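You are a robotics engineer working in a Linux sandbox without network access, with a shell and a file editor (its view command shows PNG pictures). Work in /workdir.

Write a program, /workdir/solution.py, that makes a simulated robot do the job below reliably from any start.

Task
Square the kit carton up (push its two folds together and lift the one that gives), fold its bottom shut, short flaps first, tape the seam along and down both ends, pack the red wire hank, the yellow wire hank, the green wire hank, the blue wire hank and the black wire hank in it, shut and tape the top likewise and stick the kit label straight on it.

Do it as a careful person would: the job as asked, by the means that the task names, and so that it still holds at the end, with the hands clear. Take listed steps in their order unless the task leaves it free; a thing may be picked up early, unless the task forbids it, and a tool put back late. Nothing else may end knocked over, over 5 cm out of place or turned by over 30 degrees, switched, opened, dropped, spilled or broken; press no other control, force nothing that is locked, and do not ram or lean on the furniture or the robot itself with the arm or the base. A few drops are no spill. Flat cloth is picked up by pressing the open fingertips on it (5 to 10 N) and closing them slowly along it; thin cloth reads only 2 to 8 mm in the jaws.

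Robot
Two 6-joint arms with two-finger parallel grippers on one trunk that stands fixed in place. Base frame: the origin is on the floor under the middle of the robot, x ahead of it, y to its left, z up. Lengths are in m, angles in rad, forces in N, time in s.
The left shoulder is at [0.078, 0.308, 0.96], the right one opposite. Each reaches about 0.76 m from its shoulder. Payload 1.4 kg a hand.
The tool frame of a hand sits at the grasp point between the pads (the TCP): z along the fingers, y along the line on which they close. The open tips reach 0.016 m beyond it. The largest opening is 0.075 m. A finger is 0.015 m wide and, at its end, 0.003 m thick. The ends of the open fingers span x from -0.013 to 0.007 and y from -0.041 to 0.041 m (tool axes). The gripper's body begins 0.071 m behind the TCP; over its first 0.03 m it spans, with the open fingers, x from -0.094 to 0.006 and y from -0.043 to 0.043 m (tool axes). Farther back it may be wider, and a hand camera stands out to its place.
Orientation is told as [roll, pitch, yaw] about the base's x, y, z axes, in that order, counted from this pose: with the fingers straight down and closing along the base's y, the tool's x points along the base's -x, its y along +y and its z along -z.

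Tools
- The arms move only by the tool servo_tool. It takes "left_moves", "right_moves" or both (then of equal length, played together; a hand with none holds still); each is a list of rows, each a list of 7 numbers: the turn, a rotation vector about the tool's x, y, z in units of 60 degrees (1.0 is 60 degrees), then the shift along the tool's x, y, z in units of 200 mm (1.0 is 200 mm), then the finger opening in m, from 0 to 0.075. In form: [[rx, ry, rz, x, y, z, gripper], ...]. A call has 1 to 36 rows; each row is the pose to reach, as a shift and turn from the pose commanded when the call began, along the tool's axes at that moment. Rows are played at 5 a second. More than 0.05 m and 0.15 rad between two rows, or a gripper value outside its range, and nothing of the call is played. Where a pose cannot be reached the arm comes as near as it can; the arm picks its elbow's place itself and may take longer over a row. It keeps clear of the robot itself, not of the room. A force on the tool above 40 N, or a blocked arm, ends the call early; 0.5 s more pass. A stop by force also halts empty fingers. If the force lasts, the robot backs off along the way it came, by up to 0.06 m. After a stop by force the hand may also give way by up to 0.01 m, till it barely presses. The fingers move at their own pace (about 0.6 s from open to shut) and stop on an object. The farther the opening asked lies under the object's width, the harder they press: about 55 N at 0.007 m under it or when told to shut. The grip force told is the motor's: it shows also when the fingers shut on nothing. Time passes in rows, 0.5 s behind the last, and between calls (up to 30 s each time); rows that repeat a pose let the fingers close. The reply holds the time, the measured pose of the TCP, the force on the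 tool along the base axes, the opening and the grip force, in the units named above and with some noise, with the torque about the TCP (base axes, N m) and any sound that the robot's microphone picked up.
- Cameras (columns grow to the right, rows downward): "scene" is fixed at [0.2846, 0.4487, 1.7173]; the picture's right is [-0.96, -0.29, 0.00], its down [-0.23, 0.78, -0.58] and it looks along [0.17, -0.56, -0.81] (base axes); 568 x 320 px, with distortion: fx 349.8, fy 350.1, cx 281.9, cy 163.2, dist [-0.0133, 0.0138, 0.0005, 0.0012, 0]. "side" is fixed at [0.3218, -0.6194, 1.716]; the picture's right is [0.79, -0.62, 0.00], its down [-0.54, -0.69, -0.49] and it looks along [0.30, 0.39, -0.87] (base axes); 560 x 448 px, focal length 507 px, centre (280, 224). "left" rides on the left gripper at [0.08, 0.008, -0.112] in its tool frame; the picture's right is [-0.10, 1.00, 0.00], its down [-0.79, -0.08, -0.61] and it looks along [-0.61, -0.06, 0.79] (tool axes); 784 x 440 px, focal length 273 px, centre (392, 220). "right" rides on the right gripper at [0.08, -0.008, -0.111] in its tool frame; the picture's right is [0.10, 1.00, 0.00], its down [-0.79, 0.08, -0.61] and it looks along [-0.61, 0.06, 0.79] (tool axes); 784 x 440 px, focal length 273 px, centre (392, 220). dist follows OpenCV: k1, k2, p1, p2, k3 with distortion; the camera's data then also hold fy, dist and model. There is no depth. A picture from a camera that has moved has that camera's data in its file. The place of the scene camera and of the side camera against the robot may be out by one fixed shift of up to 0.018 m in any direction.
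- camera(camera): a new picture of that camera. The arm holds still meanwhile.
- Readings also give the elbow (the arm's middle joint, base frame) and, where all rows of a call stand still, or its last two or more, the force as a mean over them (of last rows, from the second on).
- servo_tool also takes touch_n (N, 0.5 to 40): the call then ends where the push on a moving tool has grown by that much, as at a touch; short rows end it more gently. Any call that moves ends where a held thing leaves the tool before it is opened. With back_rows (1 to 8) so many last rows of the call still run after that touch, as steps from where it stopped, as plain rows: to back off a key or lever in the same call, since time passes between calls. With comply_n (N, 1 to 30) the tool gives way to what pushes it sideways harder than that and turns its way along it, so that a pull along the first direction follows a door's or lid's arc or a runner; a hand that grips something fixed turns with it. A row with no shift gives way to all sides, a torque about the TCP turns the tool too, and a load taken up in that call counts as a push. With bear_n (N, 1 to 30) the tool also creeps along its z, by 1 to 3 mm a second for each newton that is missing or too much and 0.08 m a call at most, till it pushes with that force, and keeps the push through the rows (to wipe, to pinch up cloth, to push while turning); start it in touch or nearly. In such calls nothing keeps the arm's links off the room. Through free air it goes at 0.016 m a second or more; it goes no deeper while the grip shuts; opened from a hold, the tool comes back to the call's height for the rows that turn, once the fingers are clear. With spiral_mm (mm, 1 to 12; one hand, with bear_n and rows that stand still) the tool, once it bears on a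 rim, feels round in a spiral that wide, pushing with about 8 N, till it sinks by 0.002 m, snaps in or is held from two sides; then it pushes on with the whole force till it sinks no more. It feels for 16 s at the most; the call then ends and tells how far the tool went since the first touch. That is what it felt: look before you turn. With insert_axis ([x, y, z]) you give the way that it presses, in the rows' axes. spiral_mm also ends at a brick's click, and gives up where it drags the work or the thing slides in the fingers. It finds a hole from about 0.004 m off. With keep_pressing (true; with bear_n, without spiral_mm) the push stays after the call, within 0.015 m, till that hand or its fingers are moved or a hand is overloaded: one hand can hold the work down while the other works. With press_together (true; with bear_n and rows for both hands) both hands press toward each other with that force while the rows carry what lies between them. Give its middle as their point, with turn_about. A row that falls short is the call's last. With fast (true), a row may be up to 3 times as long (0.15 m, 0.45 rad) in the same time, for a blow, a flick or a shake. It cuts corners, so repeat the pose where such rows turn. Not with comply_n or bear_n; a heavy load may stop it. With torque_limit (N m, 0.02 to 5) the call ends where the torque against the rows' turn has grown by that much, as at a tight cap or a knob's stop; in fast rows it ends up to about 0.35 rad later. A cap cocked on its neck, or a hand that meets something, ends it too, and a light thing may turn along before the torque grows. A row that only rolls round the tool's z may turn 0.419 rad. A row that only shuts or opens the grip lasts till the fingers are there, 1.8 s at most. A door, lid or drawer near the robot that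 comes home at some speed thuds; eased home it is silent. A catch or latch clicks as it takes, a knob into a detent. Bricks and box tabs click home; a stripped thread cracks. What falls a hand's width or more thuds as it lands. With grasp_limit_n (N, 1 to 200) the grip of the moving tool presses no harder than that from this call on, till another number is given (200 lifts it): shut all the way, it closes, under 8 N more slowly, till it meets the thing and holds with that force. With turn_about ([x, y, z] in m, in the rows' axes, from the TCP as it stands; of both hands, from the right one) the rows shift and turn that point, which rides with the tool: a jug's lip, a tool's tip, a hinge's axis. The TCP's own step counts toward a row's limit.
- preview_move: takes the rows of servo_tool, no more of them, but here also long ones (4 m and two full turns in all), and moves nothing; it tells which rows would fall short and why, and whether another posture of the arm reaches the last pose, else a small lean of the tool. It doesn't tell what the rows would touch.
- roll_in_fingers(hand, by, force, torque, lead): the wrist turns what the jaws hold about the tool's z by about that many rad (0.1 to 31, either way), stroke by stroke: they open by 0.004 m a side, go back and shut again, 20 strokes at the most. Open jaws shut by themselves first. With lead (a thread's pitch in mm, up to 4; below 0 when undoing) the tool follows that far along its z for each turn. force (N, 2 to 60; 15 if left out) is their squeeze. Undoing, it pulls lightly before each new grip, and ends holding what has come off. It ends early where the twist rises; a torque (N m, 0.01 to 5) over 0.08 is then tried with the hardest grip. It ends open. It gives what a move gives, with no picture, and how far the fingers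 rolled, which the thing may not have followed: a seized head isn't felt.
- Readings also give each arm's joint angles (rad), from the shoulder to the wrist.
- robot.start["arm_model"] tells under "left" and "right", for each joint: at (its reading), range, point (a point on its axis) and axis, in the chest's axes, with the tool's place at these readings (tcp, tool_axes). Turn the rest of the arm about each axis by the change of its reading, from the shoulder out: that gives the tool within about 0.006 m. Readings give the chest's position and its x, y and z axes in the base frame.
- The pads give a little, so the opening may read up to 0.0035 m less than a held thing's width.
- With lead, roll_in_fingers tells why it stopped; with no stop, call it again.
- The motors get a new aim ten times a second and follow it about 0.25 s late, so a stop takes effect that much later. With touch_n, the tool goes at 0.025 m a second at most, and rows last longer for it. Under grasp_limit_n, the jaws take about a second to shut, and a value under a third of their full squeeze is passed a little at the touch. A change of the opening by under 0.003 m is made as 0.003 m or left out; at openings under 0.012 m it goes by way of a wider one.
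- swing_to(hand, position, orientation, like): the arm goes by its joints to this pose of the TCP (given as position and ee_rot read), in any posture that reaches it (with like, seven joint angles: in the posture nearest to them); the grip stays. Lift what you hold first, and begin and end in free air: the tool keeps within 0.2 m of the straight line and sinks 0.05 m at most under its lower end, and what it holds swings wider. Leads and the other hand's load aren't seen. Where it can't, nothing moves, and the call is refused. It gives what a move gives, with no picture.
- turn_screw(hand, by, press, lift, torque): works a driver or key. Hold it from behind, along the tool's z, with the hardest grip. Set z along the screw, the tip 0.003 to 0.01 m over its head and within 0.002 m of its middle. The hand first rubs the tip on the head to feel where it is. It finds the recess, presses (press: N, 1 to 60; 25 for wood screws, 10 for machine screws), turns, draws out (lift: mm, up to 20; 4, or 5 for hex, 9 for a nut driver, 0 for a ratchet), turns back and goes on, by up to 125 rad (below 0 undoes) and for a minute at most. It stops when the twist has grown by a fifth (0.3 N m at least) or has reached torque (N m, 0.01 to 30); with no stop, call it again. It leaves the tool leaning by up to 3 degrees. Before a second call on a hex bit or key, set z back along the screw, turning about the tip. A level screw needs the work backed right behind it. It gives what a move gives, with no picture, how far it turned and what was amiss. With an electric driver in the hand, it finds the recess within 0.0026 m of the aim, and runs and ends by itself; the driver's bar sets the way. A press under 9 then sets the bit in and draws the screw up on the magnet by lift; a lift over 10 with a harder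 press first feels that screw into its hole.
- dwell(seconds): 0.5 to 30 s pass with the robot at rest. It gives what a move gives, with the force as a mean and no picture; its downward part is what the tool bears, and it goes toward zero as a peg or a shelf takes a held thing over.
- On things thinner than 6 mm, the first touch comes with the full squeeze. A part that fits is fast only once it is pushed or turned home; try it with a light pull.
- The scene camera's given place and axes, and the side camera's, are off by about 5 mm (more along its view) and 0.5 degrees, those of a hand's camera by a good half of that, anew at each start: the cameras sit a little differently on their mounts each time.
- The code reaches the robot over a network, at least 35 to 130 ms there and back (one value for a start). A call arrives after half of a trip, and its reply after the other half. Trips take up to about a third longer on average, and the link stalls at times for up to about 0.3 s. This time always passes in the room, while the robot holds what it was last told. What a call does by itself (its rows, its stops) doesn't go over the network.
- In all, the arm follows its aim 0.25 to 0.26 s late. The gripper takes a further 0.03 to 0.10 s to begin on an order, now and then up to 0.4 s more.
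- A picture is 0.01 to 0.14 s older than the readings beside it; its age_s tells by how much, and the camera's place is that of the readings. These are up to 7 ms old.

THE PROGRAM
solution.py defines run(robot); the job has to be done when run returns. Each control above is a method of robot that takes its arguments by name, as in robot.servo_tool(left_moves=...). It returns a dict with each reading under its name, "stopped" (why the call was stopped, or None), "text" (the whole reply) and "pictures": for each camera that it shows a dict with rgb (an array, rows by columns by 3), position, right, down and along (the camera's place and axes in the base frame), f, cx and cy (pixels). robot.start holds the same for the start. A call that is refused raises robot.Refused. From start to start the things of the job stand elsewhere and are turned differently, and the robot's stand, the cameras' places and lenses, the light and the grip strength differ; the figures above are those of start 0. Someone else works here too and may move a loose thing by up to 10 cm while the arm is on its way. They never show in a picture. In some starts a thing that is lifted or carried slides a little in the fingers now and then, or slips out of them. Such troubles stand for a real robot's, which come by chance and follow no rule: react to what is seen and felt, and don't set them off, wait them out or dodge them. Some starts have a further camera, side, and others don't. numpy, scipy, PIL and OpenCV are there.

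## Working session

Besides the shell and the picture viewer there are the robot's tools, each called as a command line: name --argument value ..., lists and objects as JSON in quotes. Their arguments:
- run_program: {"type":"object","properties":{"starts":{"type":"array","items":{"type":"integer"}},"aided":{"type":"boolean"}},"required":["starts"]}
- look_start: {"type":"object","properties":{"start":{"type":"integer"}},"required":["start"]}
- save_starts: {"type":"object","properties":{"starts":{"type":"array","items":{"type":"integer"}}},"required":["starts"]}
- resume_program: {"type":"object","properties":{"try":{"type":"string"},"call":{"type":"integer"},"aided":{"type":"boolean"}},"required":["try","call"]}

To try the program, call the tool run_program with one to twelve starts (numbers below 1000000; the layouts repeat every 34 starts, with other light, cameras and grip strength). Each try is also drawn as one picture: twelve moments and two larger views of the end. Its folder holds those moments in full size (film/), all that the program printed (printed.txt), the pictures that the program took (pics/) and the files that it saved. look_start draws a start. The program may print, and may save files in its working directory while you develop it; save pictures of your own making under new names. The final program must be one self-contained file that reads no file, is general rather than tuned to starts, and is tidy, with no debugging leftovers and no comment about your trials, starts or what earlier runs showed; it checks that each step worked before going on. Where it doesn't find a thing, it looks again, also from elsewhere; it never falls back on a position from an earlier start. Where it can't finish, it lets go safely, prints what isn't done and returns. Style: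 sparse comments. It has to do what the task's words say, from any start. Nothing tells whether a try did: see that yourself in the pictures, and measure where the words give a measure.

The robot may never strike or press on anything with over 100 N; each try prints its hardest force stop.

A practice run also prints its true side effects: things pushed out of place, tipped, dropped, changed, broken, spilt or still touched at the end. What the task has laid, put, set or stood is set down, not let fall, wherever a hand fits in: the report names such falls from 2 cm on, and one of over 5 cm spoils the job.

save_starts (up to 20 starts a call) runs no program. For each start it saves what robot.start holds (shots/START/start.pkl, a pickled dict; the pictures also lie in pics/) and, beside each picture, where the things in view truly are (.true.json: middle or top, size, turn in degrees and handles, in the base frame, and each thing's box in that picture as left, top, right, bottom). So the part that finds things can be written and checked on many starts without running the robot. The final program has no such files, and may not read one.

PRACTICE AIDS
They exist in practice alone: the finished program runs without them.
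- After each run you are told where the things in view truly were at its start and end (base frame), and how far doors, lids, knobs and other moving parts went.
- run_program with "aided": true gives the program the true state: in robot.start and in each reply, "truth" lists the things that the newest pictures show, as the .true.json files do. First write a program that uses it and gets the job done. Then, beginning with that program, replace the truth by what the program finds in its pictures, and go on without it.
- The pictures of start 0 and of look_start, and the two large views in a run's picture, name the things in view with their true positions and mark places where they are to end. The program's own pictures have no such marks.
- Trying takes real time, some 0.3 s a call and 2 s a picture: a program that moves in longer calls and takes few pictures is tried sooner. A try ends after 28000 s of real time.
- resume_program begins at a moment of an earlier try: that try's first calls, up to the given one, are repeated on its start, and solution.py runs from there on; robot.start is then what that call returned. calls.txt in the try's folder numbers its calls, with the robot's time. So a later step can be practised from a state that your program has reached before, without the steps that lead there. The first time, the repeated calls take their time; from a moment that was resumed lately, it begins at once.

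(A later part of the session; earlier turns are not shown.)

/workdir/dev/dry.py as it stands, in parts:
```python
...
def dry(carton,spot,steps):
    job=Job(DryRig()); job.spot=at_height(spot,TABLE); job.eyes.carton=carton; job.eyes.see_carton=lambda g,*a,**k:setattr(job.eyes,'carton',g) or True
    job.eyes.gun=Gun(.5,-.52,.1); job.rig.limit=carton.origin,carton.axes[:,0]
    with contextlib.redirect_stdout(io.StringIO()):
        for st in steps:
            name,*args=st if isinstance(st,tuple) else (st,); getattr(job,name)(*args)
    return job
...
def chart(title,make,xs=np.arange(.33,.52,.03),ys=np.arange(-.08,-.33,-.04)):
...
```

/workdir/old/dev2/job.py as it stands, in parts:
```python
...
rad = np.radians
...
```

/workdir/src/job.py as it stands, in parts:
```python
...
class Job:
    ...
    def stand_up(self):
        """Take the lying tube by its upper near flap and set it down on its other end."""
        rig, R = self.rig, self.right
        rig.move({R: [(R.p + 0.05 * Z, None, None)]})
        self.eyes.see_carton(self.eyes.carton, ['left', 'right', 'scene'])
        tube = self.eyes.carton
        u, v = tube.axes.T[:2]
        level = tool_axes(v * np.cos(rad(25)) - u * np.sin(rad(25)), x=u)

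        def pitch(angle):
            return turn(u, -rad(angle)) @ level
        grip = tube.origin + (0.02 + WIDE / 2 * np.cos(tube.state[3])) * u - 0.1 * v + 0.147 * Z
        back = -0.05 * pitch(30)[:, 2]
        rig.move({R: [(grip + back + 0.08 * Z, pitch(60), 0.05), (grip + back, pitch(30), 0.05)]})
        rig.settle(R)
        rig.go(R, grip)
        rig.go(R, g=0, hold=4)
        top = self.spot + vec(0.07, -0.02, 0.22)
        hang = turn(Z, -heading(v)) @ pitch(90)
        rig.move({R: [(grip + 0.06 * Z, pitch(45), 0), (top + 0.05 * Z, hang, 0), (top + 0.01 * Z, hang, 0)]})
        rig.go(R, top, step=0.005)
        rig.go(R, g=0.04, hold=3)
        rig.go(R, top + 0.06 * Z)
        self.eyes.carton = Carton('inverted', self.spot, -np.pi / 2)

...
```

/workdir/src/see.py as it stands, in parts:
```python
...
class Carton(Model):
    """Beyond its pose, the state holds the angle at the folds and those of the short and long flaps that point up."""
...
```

```bash
cd /workdir; sed -i 's/level = tool_axes(v \* np.cos(rad(25)) - u \* np.sin(rad(25)), x=u)/level = tool_axes(v, x=u)/' src/job.py; cd dev; cat > t23.py <<'E'
from dry import *
ys=np.arange(-.08,-.29,-.04)
def lying(p): 
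    job=dry(Carton('lying',vec(.44,-.13,0),rad(-90)),p,[]); R=job.right; R.p=R.pos=vec(.44,-.2,.98); job.stand_up(); return job
chart('stand',lying,ys=ys)
for rest,yaw in(('inverted',-90),('upright',-90),('upright',-55)):
    chart(f'short {rest} {yaw}',lambda p:dry(Carton(rest,p,rad(yaw)),p,['fold_short','turn_box']),ys=ys)
for rest in('inverted','upright'):
    chart(f'long+tape {rest}',lambda p:dry(Carton(rest,p,0),p,['fold_long','take_gun','tape']),ys=ys)
chart('tip',lambda p:dry(Carton('inverted',p,0),p,['tip_over','set_upright']),ys=ys)
E
time python t23.py
```

```text
stand  y: [-0.08 -0.12 -0.16 -0.2  -0.24 -0.28]
0.51    -9/25     2/25     3/23     3/21     3/19     3/18 
0.48     3/24     3/21     3/17     3/15     3/14     3/14 
0.45     3/18     3/15     3/13     3/11     3/10     3/10 
0.42     3/14     3/11     3/10     3/10     3/10     3/10 
0.39     3/10     3/10     3/10     3/10     3/10     3/10 
0.36     3/10     3/10     3/10     3/10     3/10     3/10 
0.33     3/10     3/10     3/10     3/10     3/10     3/10 
{('stand_up:151', 'right'): 1}
short inverted -90  y: [-0.08 -0.12 -0.16 -0.2  -0.24 -0.28]
0.51     3/24     3/22     3/21     3/19     3/24   -16/25 
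0.48     4/18     4/16     3/15     3/14     3/19    -1/25 
0.45     4/13     5/10     4/10     3/9      3/15     4/23 
0.42     6/8      6/7      5/6      3/6      3/11     3/18 
0.39     3/3      6/3      4/2      3/2      3/7      3/15 
0.36     4/0      6/0      6/0      4/0      3/6      3/11 
0.33     6/0      6/0      6/0      5/1      4/7      3/11 
{('fold_pair:179', 'left'): 2}
short upright -90  y: [-0.08 -0.12 -0.16 -0.2  -0.24 -0.28]
0.51     3/16     3/14     4/13     4/15     3/22    -7/25 
0.48     4/10     5/8      4/6      3/9      3/16     3/24 
0.45     5/5      6/2      6/1      3/5      3/11     4/19 
0.42     6/0      6/0      6/0      4/0      4/8      3/15 
0.39     6/0      6/0      6/0      6/0      4/3      4/11 
0.36     6/0      6/0      6/0      6/0      5/0      5/8  
0.33     6/0      6/0      6/0      6/0      6/0      4/5  
{('fold_pair:179', 'left'): 1}
short upright -55  y: [-0.08 -0.12 -0.16 -0.2  -0.24 -0.28]
0.51    -7/25   -11/25   -16/25   -24/25   -32/25   -43/25 
0.48     3/22     3/23     3/25    -7/25   -12/25   -23/25 
0.45     3/15     4/17     3/19     3/22     3/25   -18/25 
0.42     4/10     5/13     4/15     3/18     3/22    -4/25 
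0.39     3/5      4/8      4/11     4/15     3/18    -3/22 
0.36     5/1      5/5      5/8      4/11     4/15    -2/19 
0.33     6/0      3/0      4/5      5/9      4/13    -0/17 
{('fold_pair:175', 'right'): 10, ('turn_box:197', 'right'): 4}
long+tape inverted  y: [-0.08 -0.12 -0.16 -0.2  -0.24 -0.28]
0.51     4/22     3/23     3/25    -5/25   -17/25   -30/25 
0.48     3/13     3/14     3/16     3/21    -0/25   -22/25 
0.45     3/3      4/5      3/7      3/11   -25/18   -41/24 
0.42    -6/0      6/0      3/1    -32/23   -47/13   -54/19 
0.39   -18/17   -12/0    -16/0    -63/25   -61/25   -65/17 
0.36   -34/25   -36/21   -73/25   -66/25   -72/25   -74/23 
0.33   -48/25   -69/25   -82/25   -85/25   -85/25   -82/25 
{('tape:260', 'right'): 3, ('tape:263', 'right'): 12, ('tape:266', 'right'): 12, ('tape:264', 'right'): 2}
long+tape upright  y: [-0.08 -0.12 -0.16 -0.2  -0.24 -0.28]
0.51     2/11     1/13     3/15     3/19     3/24    -6/25 
0.48    -7/1     -9/2     -3/5      3/9      4/14     3/21 
0.45   -15/0    -15/0     -8/0      6/1      3/8    -14/13 
0.42   -19/0    -16/0     -8/0     -3/0    -15/1    -27/8  
0.39   -19/0    -60/0     -3/0    -14/25   -31/25   -38/5  
0.36   -34/17   -71/13    -3/25   -36/25   -46/25   -47/24 
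0.33   -55/24   -69/25   -24/25   -61/25   -59/25   -55/25 
{('tape:260', 'right'): 1, ('tape:264', 'right'): 14, ('tape:266', 'right'): 13, ('tape:263', 'right'): 4}
tip  y: [-0.08 -0.12 -0.16 -0.2  -0.24 -0.28]
0.51     3/19     4/16     4/14     5/13     4/11     3/11 
0.48     4/13     4/9      5/7      6/6      5/5      4/8  
0.45     6/6      5/2      8/1      7/0      5/0      4/7  
0.42     7/0     14/0     14/0      9/0      3/0     -7/7  
0.39    14/0     14/0     14/0      9/0      4/0   -117/21 
0.36    14/0     14/0     14/0     13/0      4/1   -103/18 
0.33    14/0     14/0     -4/0    -38/0    -54/25   -51/25 
{('set_upright:304', 'right'): 1, ('set_upright:306', 'right'): 2, ('set_upright:303', 'right'): 4}
real	0m16.058s
user	0m15.956s
sys	0m0.209s
```

```bash
cd /workdir/dev; cat >> dry.py <<'E'
def detail(job,below=.03):
    for w,b,ms in job.rig.poses:
        for h,(m,e) in ms.items():
            if m<below or e>8: print('  ',w,h,b[h][0],Arm(h).ik(*b[h][:2])[0].round(2),round(m,2),round(e))
E
cat > t23.py <<'E'
from dry import *
ys=np.arange(-.08,-.29,-.04); xs=np.arange(.39,.50,.03)
for yaw in(-15,-30,15):
  for rest in('inverted','upright'):
    chart(f'long+tape {rest} {yaw}',lambda p:dry(Carton(rest,p,rad(yaw)),p,['fold_long','take_gun','tape']),ys=ys,xs=xs)
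p=vec(.44,-.14,0); detail(dry(Carton('upright',p,0),p,['fold_long','take_gun','tape']))
p=vec(.42,-.2,0); detail(dry(Carton('inverted',p,0),p,['fold_long','take_gun','tape']))
E
time python t23.py
```

```text
long+tape inverted -15  y: [-0.08 -0.12 -0.16 -0.2  -0.24 -0.28]
0.48   -34/24   -24/11   -11/14     3/18     3/22    -1/25 
0.45   -40/24   -31/25   -19/8      0/13     3/16     3/22 
0.42   -48/25   -42/25   -30/25   -17/7      0/11   -46/25 
0.39   -56/25   -49/25   -43/25   -43/23   -75/25   -63/25 
{('tape:266', 'right'): 12, ('fold_pair:175', 'left'): 1, ('tape:263', 'right'): 4, ('tape:264', 'right'): 1}
long+tape upright -15  y: [-0.08 -0.12 -0.16 -0.2  -0.24 -0.28]
0.48   -34/24   -24/2    -15/6    -18/9    -14/15    -2/23 
0.45   -40/24   -31/22   -19/0    -17/3    -13/9      0/16 
0.42   -48/25   -41/24   -30/18   -60/0    -34/3     -6/25 
0.39   -56/25   -51/25   -46/22   -61/17    -4/24   -21/25 
{('tape:266', 'right'): 11, ('tape:264', 'right'): 10, ('tape:263', 'right'): 2}
long+tape inverted -30  y: [-0.08 -0.12 -0.16 -0.2  -0.24 -0.28]
0.48   -60/25   -56/25   -49/25   -39/25   -33/25   -48/25 
0.45   -65/25   -61/25   -56/25   -48/25   -36/25   -30/25 
0.42   -71/25   -67/25   -61/25   -55/25   -46/25   -30/25 
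0.39   -78/25   -74/25   -69/25   -63/25   -55/25   -65/25 
{('tape:266', 'right'): 19, ('fold_pair:175', 'left'): 3, ('tape:263', 'right'): 1, ('tape:264', 'right'): 1}
long+tape upright -30  y: [-0.08 -0.12 -0.16 -0.2  -0.24 -0.28]
0.48   -60/25   -56/25   -49/25   -39/25   -28/25   -26/25 
0.45   -65/25   -61/25   -56/25   -48/25   -36/24   -21/25 
0.42   -71/25   -67/25   -61/25   -55/25   -46/25   -53/23 
0.39   -78/25   -74/25   -69/25   -64/25   -68/25   -92/19 
{('tape:266', 'right'): 18, ('fold_pair:175', 'left'): 1, ('tape:264', 'right'): 5}
long+tape inverted 15  y: [-0.08 -0.12 -0.16 -0.2  -0.24 -0.28]
0.48   -13/25   -17/25   -22/25   -30/25   -43/25   -51/25 
0.45     3/23     4/25   -20/25   -42/25   -52/25   -58/25 
0.42     4/14    -8/19   -36/19   -52/24   -61/25   -64/25 
0.39     6/6    -34/16   -50/14   -61/19   -68/25   -71/25 
{('tape:260', 'right'): 4, ('tape:266', 'right'): 12, ('tape:263', 'right'): 4}
long+tape upright 15  y: [-0.08 -0.12 -0.16 -0.2  -0.24 -0.28]
0.48     3/23     3/24     1/25    -6/25   -16/25   -25/25 
0.45     3/13     4/14     3/16   -15/19   -25/25   -30/25 
0.42     2/1      3/3     -9/8    -25/13   -34/18   -37/25 
0.39    -3/0     -3/0    -21/2    -34/8    -41/14   -44/22 
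{('tape:260', 'right'): 2, ('tape:266', 'right'): 12, ('tape:264', 'right'): 1, ('tape:263', 'right'): 1}
   tape:264 right [ 0.198 -0.138  0.919] [ 0.08 -1.18  3.19  0.21 -0.81  1.64] -0.14 0
   tape:263 right [ 0.19  -0.198  1.072] [-0.63 -0.7   2.39  1.58 -1.14  0.43] -0.04 0
   tape:263 right [ 0.168 -0.198  1.068] [-0.8  -0.67  2.42  1.85 -1.09  0.05] -0.32 0
   tape:263 right [ 0.168 -0.198  1.044] [-0.8  -0.67  2.52  1.76 -1.09  0.05] -0.22 0
   tape:264 right [ 0.178 -0.198  1.044] [-0.71 -0.69  2.51  1.63 -1.12  0.24] -0.09 0
   tape:264 right [ 0.178 -0.198  1.042] [-0.71 -0.69  2.52  1.62 -1.12  0.24] -0.08 0
   tape:266 right [ 0.203 -0.198  1.076] [-0.53 -0.6   2.34  1.53 -1.11  0.64] 0.01 7
   tape:266 right [ 0.216 -0.198  1.137] [-0.53 -0.54  2.2   1.62 -1.32  0.55] -0.09 23
real	0m18.752s
user	0m18.661s
sys	0m0.211s
```

```bash
cd /workdir; ls; wc -l src/* dev/*.py old/dev2/* | tail -60; cat src/kin.py
```

```text
dev
old
out
pics
runs
shots
solution.py
src
start0
      0 src/__pycache__
    315 src/job.py
    163 src/kin.py
    176 src/motion.py
    525 src/see.py
     16 dev/crop.py
     48 dev/dry.py
     53 dev/geo.py
     81 dev/harness.py
     25 dev/lay.py
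     22 dev/ortho.py
     26 dev/sheet.py
     30 dev/t15.py
     15 dev/t16.py
     28 dev/t17.py
     61 dev/t18.py
      6 dev/t19.py
     12 dev/t20.py
     10 dev/t21.py
     10 dev/t22.py
      7 dev/t23.py
     18 dev/t24.py
     37 dev/vis.py
     38 old/dev2/ba_gun.py
     30 old/dev2/calrun.py
     37 old/dev2/devrun.py
     46 old/dev2/dry.py
      0 old/dev2/dry0.sh
     24 old/dev2/fit.py
     54 old/dev2/geo.py
     12 old/dev2/gunx.py
    115 old/dev2/harness.py
    387 old/dev2/job.py
     15 old/dev2/jq.py
    119 old/dev2/kin.py
     11 old/dev2/ls.py
    185 old/dev2/motion.py
     94 old/dev2/see0.py
     12 old/dev2/t1.py
     25 old/dev2/t10.py
     33 old/dev2/t11.py
     11 old/dev2/t12.py
     55 old/dev2/t13.py
     57 old/dev2/t14.py
     11 old/dev2/t2.py
     10 old/dev2/t3.py
     29 old/dev2/t4.py
     14 old/dev2/t5.py
     17 old/dev2/t6.py
     11 old/dev2/t7.py
     28 old/dev2/t8.py
     20 old/dev2/t9.py
   3184 total
import cv2
import numpy as np
from scipy.spatial.transform import Rotation

X, Y, Z = np.eye(3)
LEVEL = X + Y
DOWN = np.diag([-1.0, 1.0, -1.0])
TABLE = 0.74
rad = np.radians


class Failed(Exception):
    pass


def vec(*a):
    return np.array(a, float)


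def norm(v):
    return float(np.linalg.norm(v))


def unit(v):
    return np.asarray(v, float) / (norm(v) + 1e-12)


def wrap(a, period=2 * np.pi):
    return (a + period / 2) % period - period / 2


def az(angle):
    return vec(np.cos(angle), np.sin(angle), 0)


def heading(v):
    return float(np.arctan2(v[1], v[0]))


def at_height(p, z):
    return vec(p[0], p[1], z)


def cross(a, b):
    return vec(a[1] * b[2] - a[2] * b[1], a[2] * b[0] - a[0] * b[2], a[0] * b[1] - a[1] * b[0])


def exp_rot(rv):
    return cv2.Rodrigues(np.asarray(rv, float))[0]


def log_rot(R):
    return Rotation.from_matrix(R).as_rotvec()


def turn(axis, angle):
    return exp_rot(unit(axis) * angle)


def from_rpy(rpy):
    return Rotation.from_euler('xyz', rpy).as_matrix() @ DOWN


def to_rpy(R):
    return Rotation.from_matrix(R @ DOWN).as_euler('xyz')


def tool_axes(z, y=None, x=None):
    z = unit(z)
    if y is None:
        y = cross(z, x)
    y = unit(y - z * np.dot(y, z))
    return np.column_stack([cross(y, z), y, z])


def leaning(toward, degrees):
    """Finger direction: down, tipped toward a level direction."""
    return toward * np.sin(rad(degrees)) - Z * np.cos(rad(degrees))


SIDES = {'left': 1, 'right': -1}
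UPPER, FORE, FORE_BEND, WRIST = 0.264, 0.25224, 0.24017, 0.074
WRIST_TO_TCP = vec(0.044, 0.0, 0.1663)
Q_LOW = vec(-2.58, -1.536, 0.035, -1.536, -1.536, -2.06)
Q_HIGH = vec(2.58, 2.059, 3.054, 1.536, 1.536, 2.06)
FLEX = vec(0, 0.027, 0, 0.055, 0.08, 0)


def levers(q):
    """The lever of the hand's weight about each joint."""
    pitch = q[1] + q[2] + q[3]
    wrist = (WRIST + 0.06 * np.cos(q[4])) * np.sin(pitch) + 0.012 * np.cos(pitch)
    elbow = wrist + FORE * np.sin(q[1] + q[2] - FORE_BEND)
    return vec(0, elbow + UPPER * np.sin(q[1]), elbow, wrist, 0.06 * np.sin(q[4]) * np.cos(pitch), 0)


class Arm:
    """Kinematics in the motors' angles: as read, or with errors (six joint offsets and a shift) as they truly are."""

    def __init__(self, side, errors=None):
        self.base, self.offset, self.flex = vec(0.06, 0.3 * SIDES[side], 0.96), np.zeros(6), 0
        if errors is not None:
            self.offset, self.flex = errors[:6] - 0.25 * FLEX * np.eye(6)[1], FLEX
            self.base = self.base + errors[6:] + errors[3] * vec(0.24, 0, -0.044) + errors[4] * 0.13 * Y

    def true(self, q):
        return q + self.offset + self.flex * levers(q)

    def chain(self, q):
        """Shoulder, elbow, two wrist points, the TCP and the tool's axes."""
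        q = self.true(q)
        out = az(q[0])
        pts = [self.base + 0.02 * out]
        pitch = q[1] + q[2] + q[3]
        for length, a in ((UPPER, q[1]), (FORE, q[1] + q[2] - FORE_BEND), (WRIST, pitch)):
            pts.append(pts[-1] + length * (np.sin(a) * out + np.cos(a) * Z))
        R = exp_rot(Z * q[0]) @ exp_rot(Y * pitch) @ exp_rot(X * q[4]) @ exp_rot(Z * q[5])
        return pts + [pts[-1] + R @ WRIST_TO_TCP], R

    def tcp(self, q):
        pts, R = self.chain(q)
        return pts[4], R

    def ik(self, p, R):
        """Joint angles and their least distance from a limit (below 0: out of reach)."""
        w = p - R @ WRIST_TO_TCP - self.base
        yaw = heading(w)
        M = exp_rot(-Z * yaw) @ R
        pitch = np.arctan2(M[0, 2], M[2, 2]) % (2 * np.pi)
        r = np.hypot(w[0], w[1]) - 0.02 - WRIST * np.sin(pitch)
        h = w[2] - WRIST * np.cos(pitch)
        d = np.hypot(r, h)
        bend = np.arccos(min(max((d * d - UPPER ** 2 - FORE ** 2) / (2 * UPPER * FORE), -1), 1))
        q1 = np.arctan2(r, h) - np.arctan2(FORE * np.sin(bend), UPPER + FORE * np.cos(bend))
        q2 = bend + FORE_BEND
        q = vec(yaw, q1, q2, wrap(pitch - q1 - q2), -np.arcsin(min(max(M[1, 2], -1), 1)),
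                np.arctan2(M[1, 0], M[1, 1])) - self.offset
        q -= self.flex * levers(q)
        return q, min((q - Q_LOW).min(), (Q_HIGH - q).min(), 8 * (UPPER + FORE - d))

    def outward(self, p):
        return unit((p - self.base) * LEVEL)

    def eased(self, p, R, most=0.45, spare=0.03):
        """R, pitched outward just as far as the arm needs to reach p."""
        across = cross(Z, self.outward(p))
        best, best_margin = R, self.ik(p, R)[1]
        for angle in np.arange(0.02, most, 0.02):
            if best_margin >= spare:
                break
            pitched = turn(across, -angle) @ R
            margin = self.ik(p, pitched)[1]
            if margin > best_margin + 0.005:
                best, best_margin = pitched, margin
        return best

    def jacobian(self, q):
        pts, R = self.chain(q)
        q = self.true(q)
        across = cross(Z, az(q[0]))
        axes = [Z, across, across, across, (R @ turn(Z, -q[5]))[:, 0], R[:, 2]]
        pivots = [self.base, *pts[:4], pts[3]]
        return np.array([[*cross(a, pts[4] - c), *a] for a, c in zip(axes, pivots)]).Twc: src/__pycache__: Is a directory
```

```bash
cd /workdir; cat src/motion.py
```

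```text
from kin import *

DRY_FRICTION = vec(0.006, -0.004, 0.019, 0.020, 0.0175, 0.017)
LOAD_FRICTION = vec(0, 0.08, 0, 0.09, 0.07, 0)
BIAS = vec(0, -0.001, -0.004, 0, 0, 0)
STIFFNESS = vec(80, 80, 80, 10, 10, 10)
OPEN = 0.075


class Hand:
    """One arm: its goal (p, R, g), the joint command that makes up for friction and load, and the readings."""

    def __init__(self, side, reply):
        self.side, self.sign = side, SIDES[side]
        self.told, self.arm = Arm(side), Arm(side)
        self.g, self.weight = OPEN, None
        self.read(reply)
        self.resync()
        self.exact = True

    def read(self, reply):
        s = self.side
        self.q = self.told.ik(vec(*reply[s + '_position']), from_rpy(reply[s + '_ee_rot']))[0]
        self.pos, self.rot = self.arm.tcp(self.q)
        self.force = vec(*reply.get(s + '_mean force', reply[s + '_wrist_force']))
        self.opening = reply[s + '_opening']

    def resync(self):
        self.p, self.R = self.pos, self.rot
        self.goal, self.command = self.q.copy(), self.q.copy()
        self.slack, self.push = np.zeros((2, 6))
        self.exact = False

    def calibrate(self, errors):
        self.arm = Arm(self.side, errors)
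        self.p, self.R = self.arm.tcp(self.goal)
        self.pos, self.rot = self.arm.tcp(self.q)

    def friction(self, q):
        """How far each joint stays behind its command."""
        return DRY_FRICTION + LOAD_FRICTION * np.abs(levers(q)) * (1.2 if self.weight else 1)

    def sag(self, q, push=np.zeros(6)):
        """Joint offsets that carry what the hand holds and give a push at the TCP."""
        if self.weight:
            newtons, centre = self.weight
            push = push + np.r_[newtons * Z, cross(self.arm.tcp(q)[1] @ centre, newtons * Z)]
        return self.arm.jacobian(q).T @ push / STIFFNESS + BIAS


def blend(a, b, t):
    return a[0] + (b[0] - a[0]) * t, a[1] @ exp_rot(log_rot(a[1].T @ b[1]) * t), b[2], a[3] + (b[3] - a[3]) * t


def steps_between(a, b, step, swing):
    return max(norm(b[0] - a[0]) / step, norm(log_rot(a[1].T @ b[1])) / swing)


class Rig:
    def __init__(self, robot):
        self.robot = robot
        self.left, self.right = self.hands = Hand('left', robot.start), Hand('right', robot.start)
        self.heard = ''

    def call(self, name, **args):
        reply = getattr(self.robot, name)(**args)
        if 'left_position' in reply:
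            self.left.read(reply)
            self.right.read(reply)
        self.heard += str(reply.get('heard', ''))
        return reply

    def play(self, plans, **options):
        """plans: {hand: [(joint command, opening), ...]}. True if all of it was played."""
        rows = {h: [] for h in plans}
        last = {h: h.command for h in plans}
        for i in range(len(next(iter(plans.values())))):
            aim = {h: np.clip(plan[i][0], Q_LOW + 0.01, Q_HIGH - 0.01) for h, plan in plans.items()}
            n = int(max(steps_between(h.told.tcp(last[h]), h.told.tcp(aim[h]), 0.046, 0.14) for h in plans)) + 1
            for h in plans:
                rows[h] += [(last[h] + (aim[h] - last[h]) * (k + 1) / n, plans[h][i][1]) for k in range(n)]
            last = aim
        total = len(next(iter(rows.values())))
        size = int(np.ceil(total / np.ceil(total / 36)))
        for first in range(0, total, size):
            moves = {}
            for h in plans:
                p0, R0 = h.told.tcp(h.command)
                poses = [(*h.told.tcp(q), g) for q, g in rows[h][first:first + size]]
                moves[h.side + '_moves'] = [np.r_[log_rot(R0.T @ R) * 3 / np.pi, R0.T @ (p - p0) * 5, g].tolist()
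                                            for p, R, g in poses]
            reply = self.call('servo_tool', **moves, **options)
            for h in plans:
                h.command, h.g = rows[h][first:first + size][-1]
            if reply['stopped'] or 'out of reach' in reply['text']:
                for h in plans:
                    h.resync()
                    if not reply['stopped']:
                        self.swing(h, h.pos, h.rot)
                return False
        return True

    def move(self, paths, step=0.03, swing=0.12, hold=1, **options):
        """paths: {hand: [(p, R, g[, push]), ...]}, played together; None keeps a value."""
        poses = {h: [(h.p, h.R, h.g, h.push)] for h in paths}
        for i in range(max(map(len, paths.values()))):
            legs = {}
            for h, path in paths.items():
                a = poses[h][-1]
                b = path[i] if i < len(path) else a
                push = np.r_[b[3], np.zeros(6)][:6] if len(b) > 3 and b[3] is not None else np.zeros(6)
                legs[h] = a, (*(old if new is None else new for old, new in zip(a[:3], b)), push)
            n = max(1, int(np.ceil(max(steps_between(a, b, step, swing) for a, b in legs.values()) - 1e-6)))
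            for h, (a, b) in legs.items():
                poses[h] += [blend(a, b, (k + 1) / n) for k in range(n)]
        poses = {h: [(p, h.arm.eased(p, R), *rest) for p, R, *rest in v[1:]] for h, v in poses.items()}
        solved = {h: [h.arm.ik(*pose[:2]) for pose in v] for h, v in poses.items()}
        for h, v in solved.items():
            worst = int(np.argmin([margin for q, margin in v]))
            if v[worst][1] < -0.03:
                raise Failed(f'the {h.side} hand cannot reach {poses[h][worst][0].round(3)} {v[worst][0].round(2)}')
        plans = {h: [] for h in paths}
        for h, v in solved.items():
            for (q, margin), (p, R, g, push) in zip(v, poses[h]):
                friction = h.friction(q)
                h.slack = np.clip(h.slack + 6 * (q - h.goal), -friction, friction)
                h.goal, h.p, h.R, h.push = q, p, R, push
                plans[h].append((q + h.slack + h.sag(q, push), g))
            plans[h] += plans[h][-1:] * hold
        return self.play(plans, **options)

    def travel(self, paths, **options):
        """Like move, but by the joints from waypoint to waypoint, which keeps them within their ranges."""
        dense = {h: [] for h in paths}
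        last = {h: (h.p, h.R) for h in paths}
        for i in range(max(map(len, paths.values()))):
            legs = {}
            for h, path in paths.items():
                p, R, g = path[min(i, len(path) - 1)][:3]
                p, R = last[h][0] if p is None else p, last[h][1] if R is None else R
                legs[h] = h.arm.ik(*last[h])[0], h.arm.ik(p, h.arm.eased(p, R))[0], g
                last[h] = h.arm.tcp(legs[h][1])
            n = int(max(max(steps_between(h.arm.tcp(a), last[h], 0.034, 0.11), np.abs(b - a).max() / 0.2)
                        for h, (a, b, g) in legs.items())) + 1
            for h, (a, b, g) in legs.items():
                dense[h] += [(*h.arm.tcp(a + (b - a) * (k + 1) / n), g) for k in range(n)]
        return self.move(dense, step=0.045, swing=0.14, **options)

    def go(self, hand, p=None, R=None, g=None, push=None, **options):
        return self.move({hand: [(p, R, g, push)]}, **options)

    def settle(self, *hands, tol=0.003, tries=2):
        """In free air, correct the command till the readings meet the goal."""
        for h in hands:
            if not h.exact:
                self.swing(h, h.p, h.R)
        for _ in range(tries):
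            plans = {}
            for h in hands:
                if steps_between((h.pos, h.rot), (h.p, h.R), tol, 8 * tol) > 1:
                    miss, friction = h.goal - h.q, 0.9 * h.friction(h.goal)
                    lag = h.command - h.q - h.sag(h.goal)
                    h.slack = np.where(miss > 0.003, np.maximum(lag, friction),
                                       np.where(miss < -0.003, np.minimum(lag, -friction), h.slack))
                    plans[h] = [(h.goal + h.slack + h.sag(h.goal), h.g)] * 2
            if not plans:
                return
            self.play(plans)

    def swing(self, hand, p, R):
        q = hand.arm.ik(p, R)[0]
        position, axes = hand.told.tcp(q)
        reply = self.call('swing_to', hand=hand.side, position=position.tolist(), orientation=to_rpy(axes).tolist())
        hand.resync()
        if not reply['stopped']:
            hand.p, hand.R, hand.goal, hand.command, hand.exact = p, R, q, q, True
```

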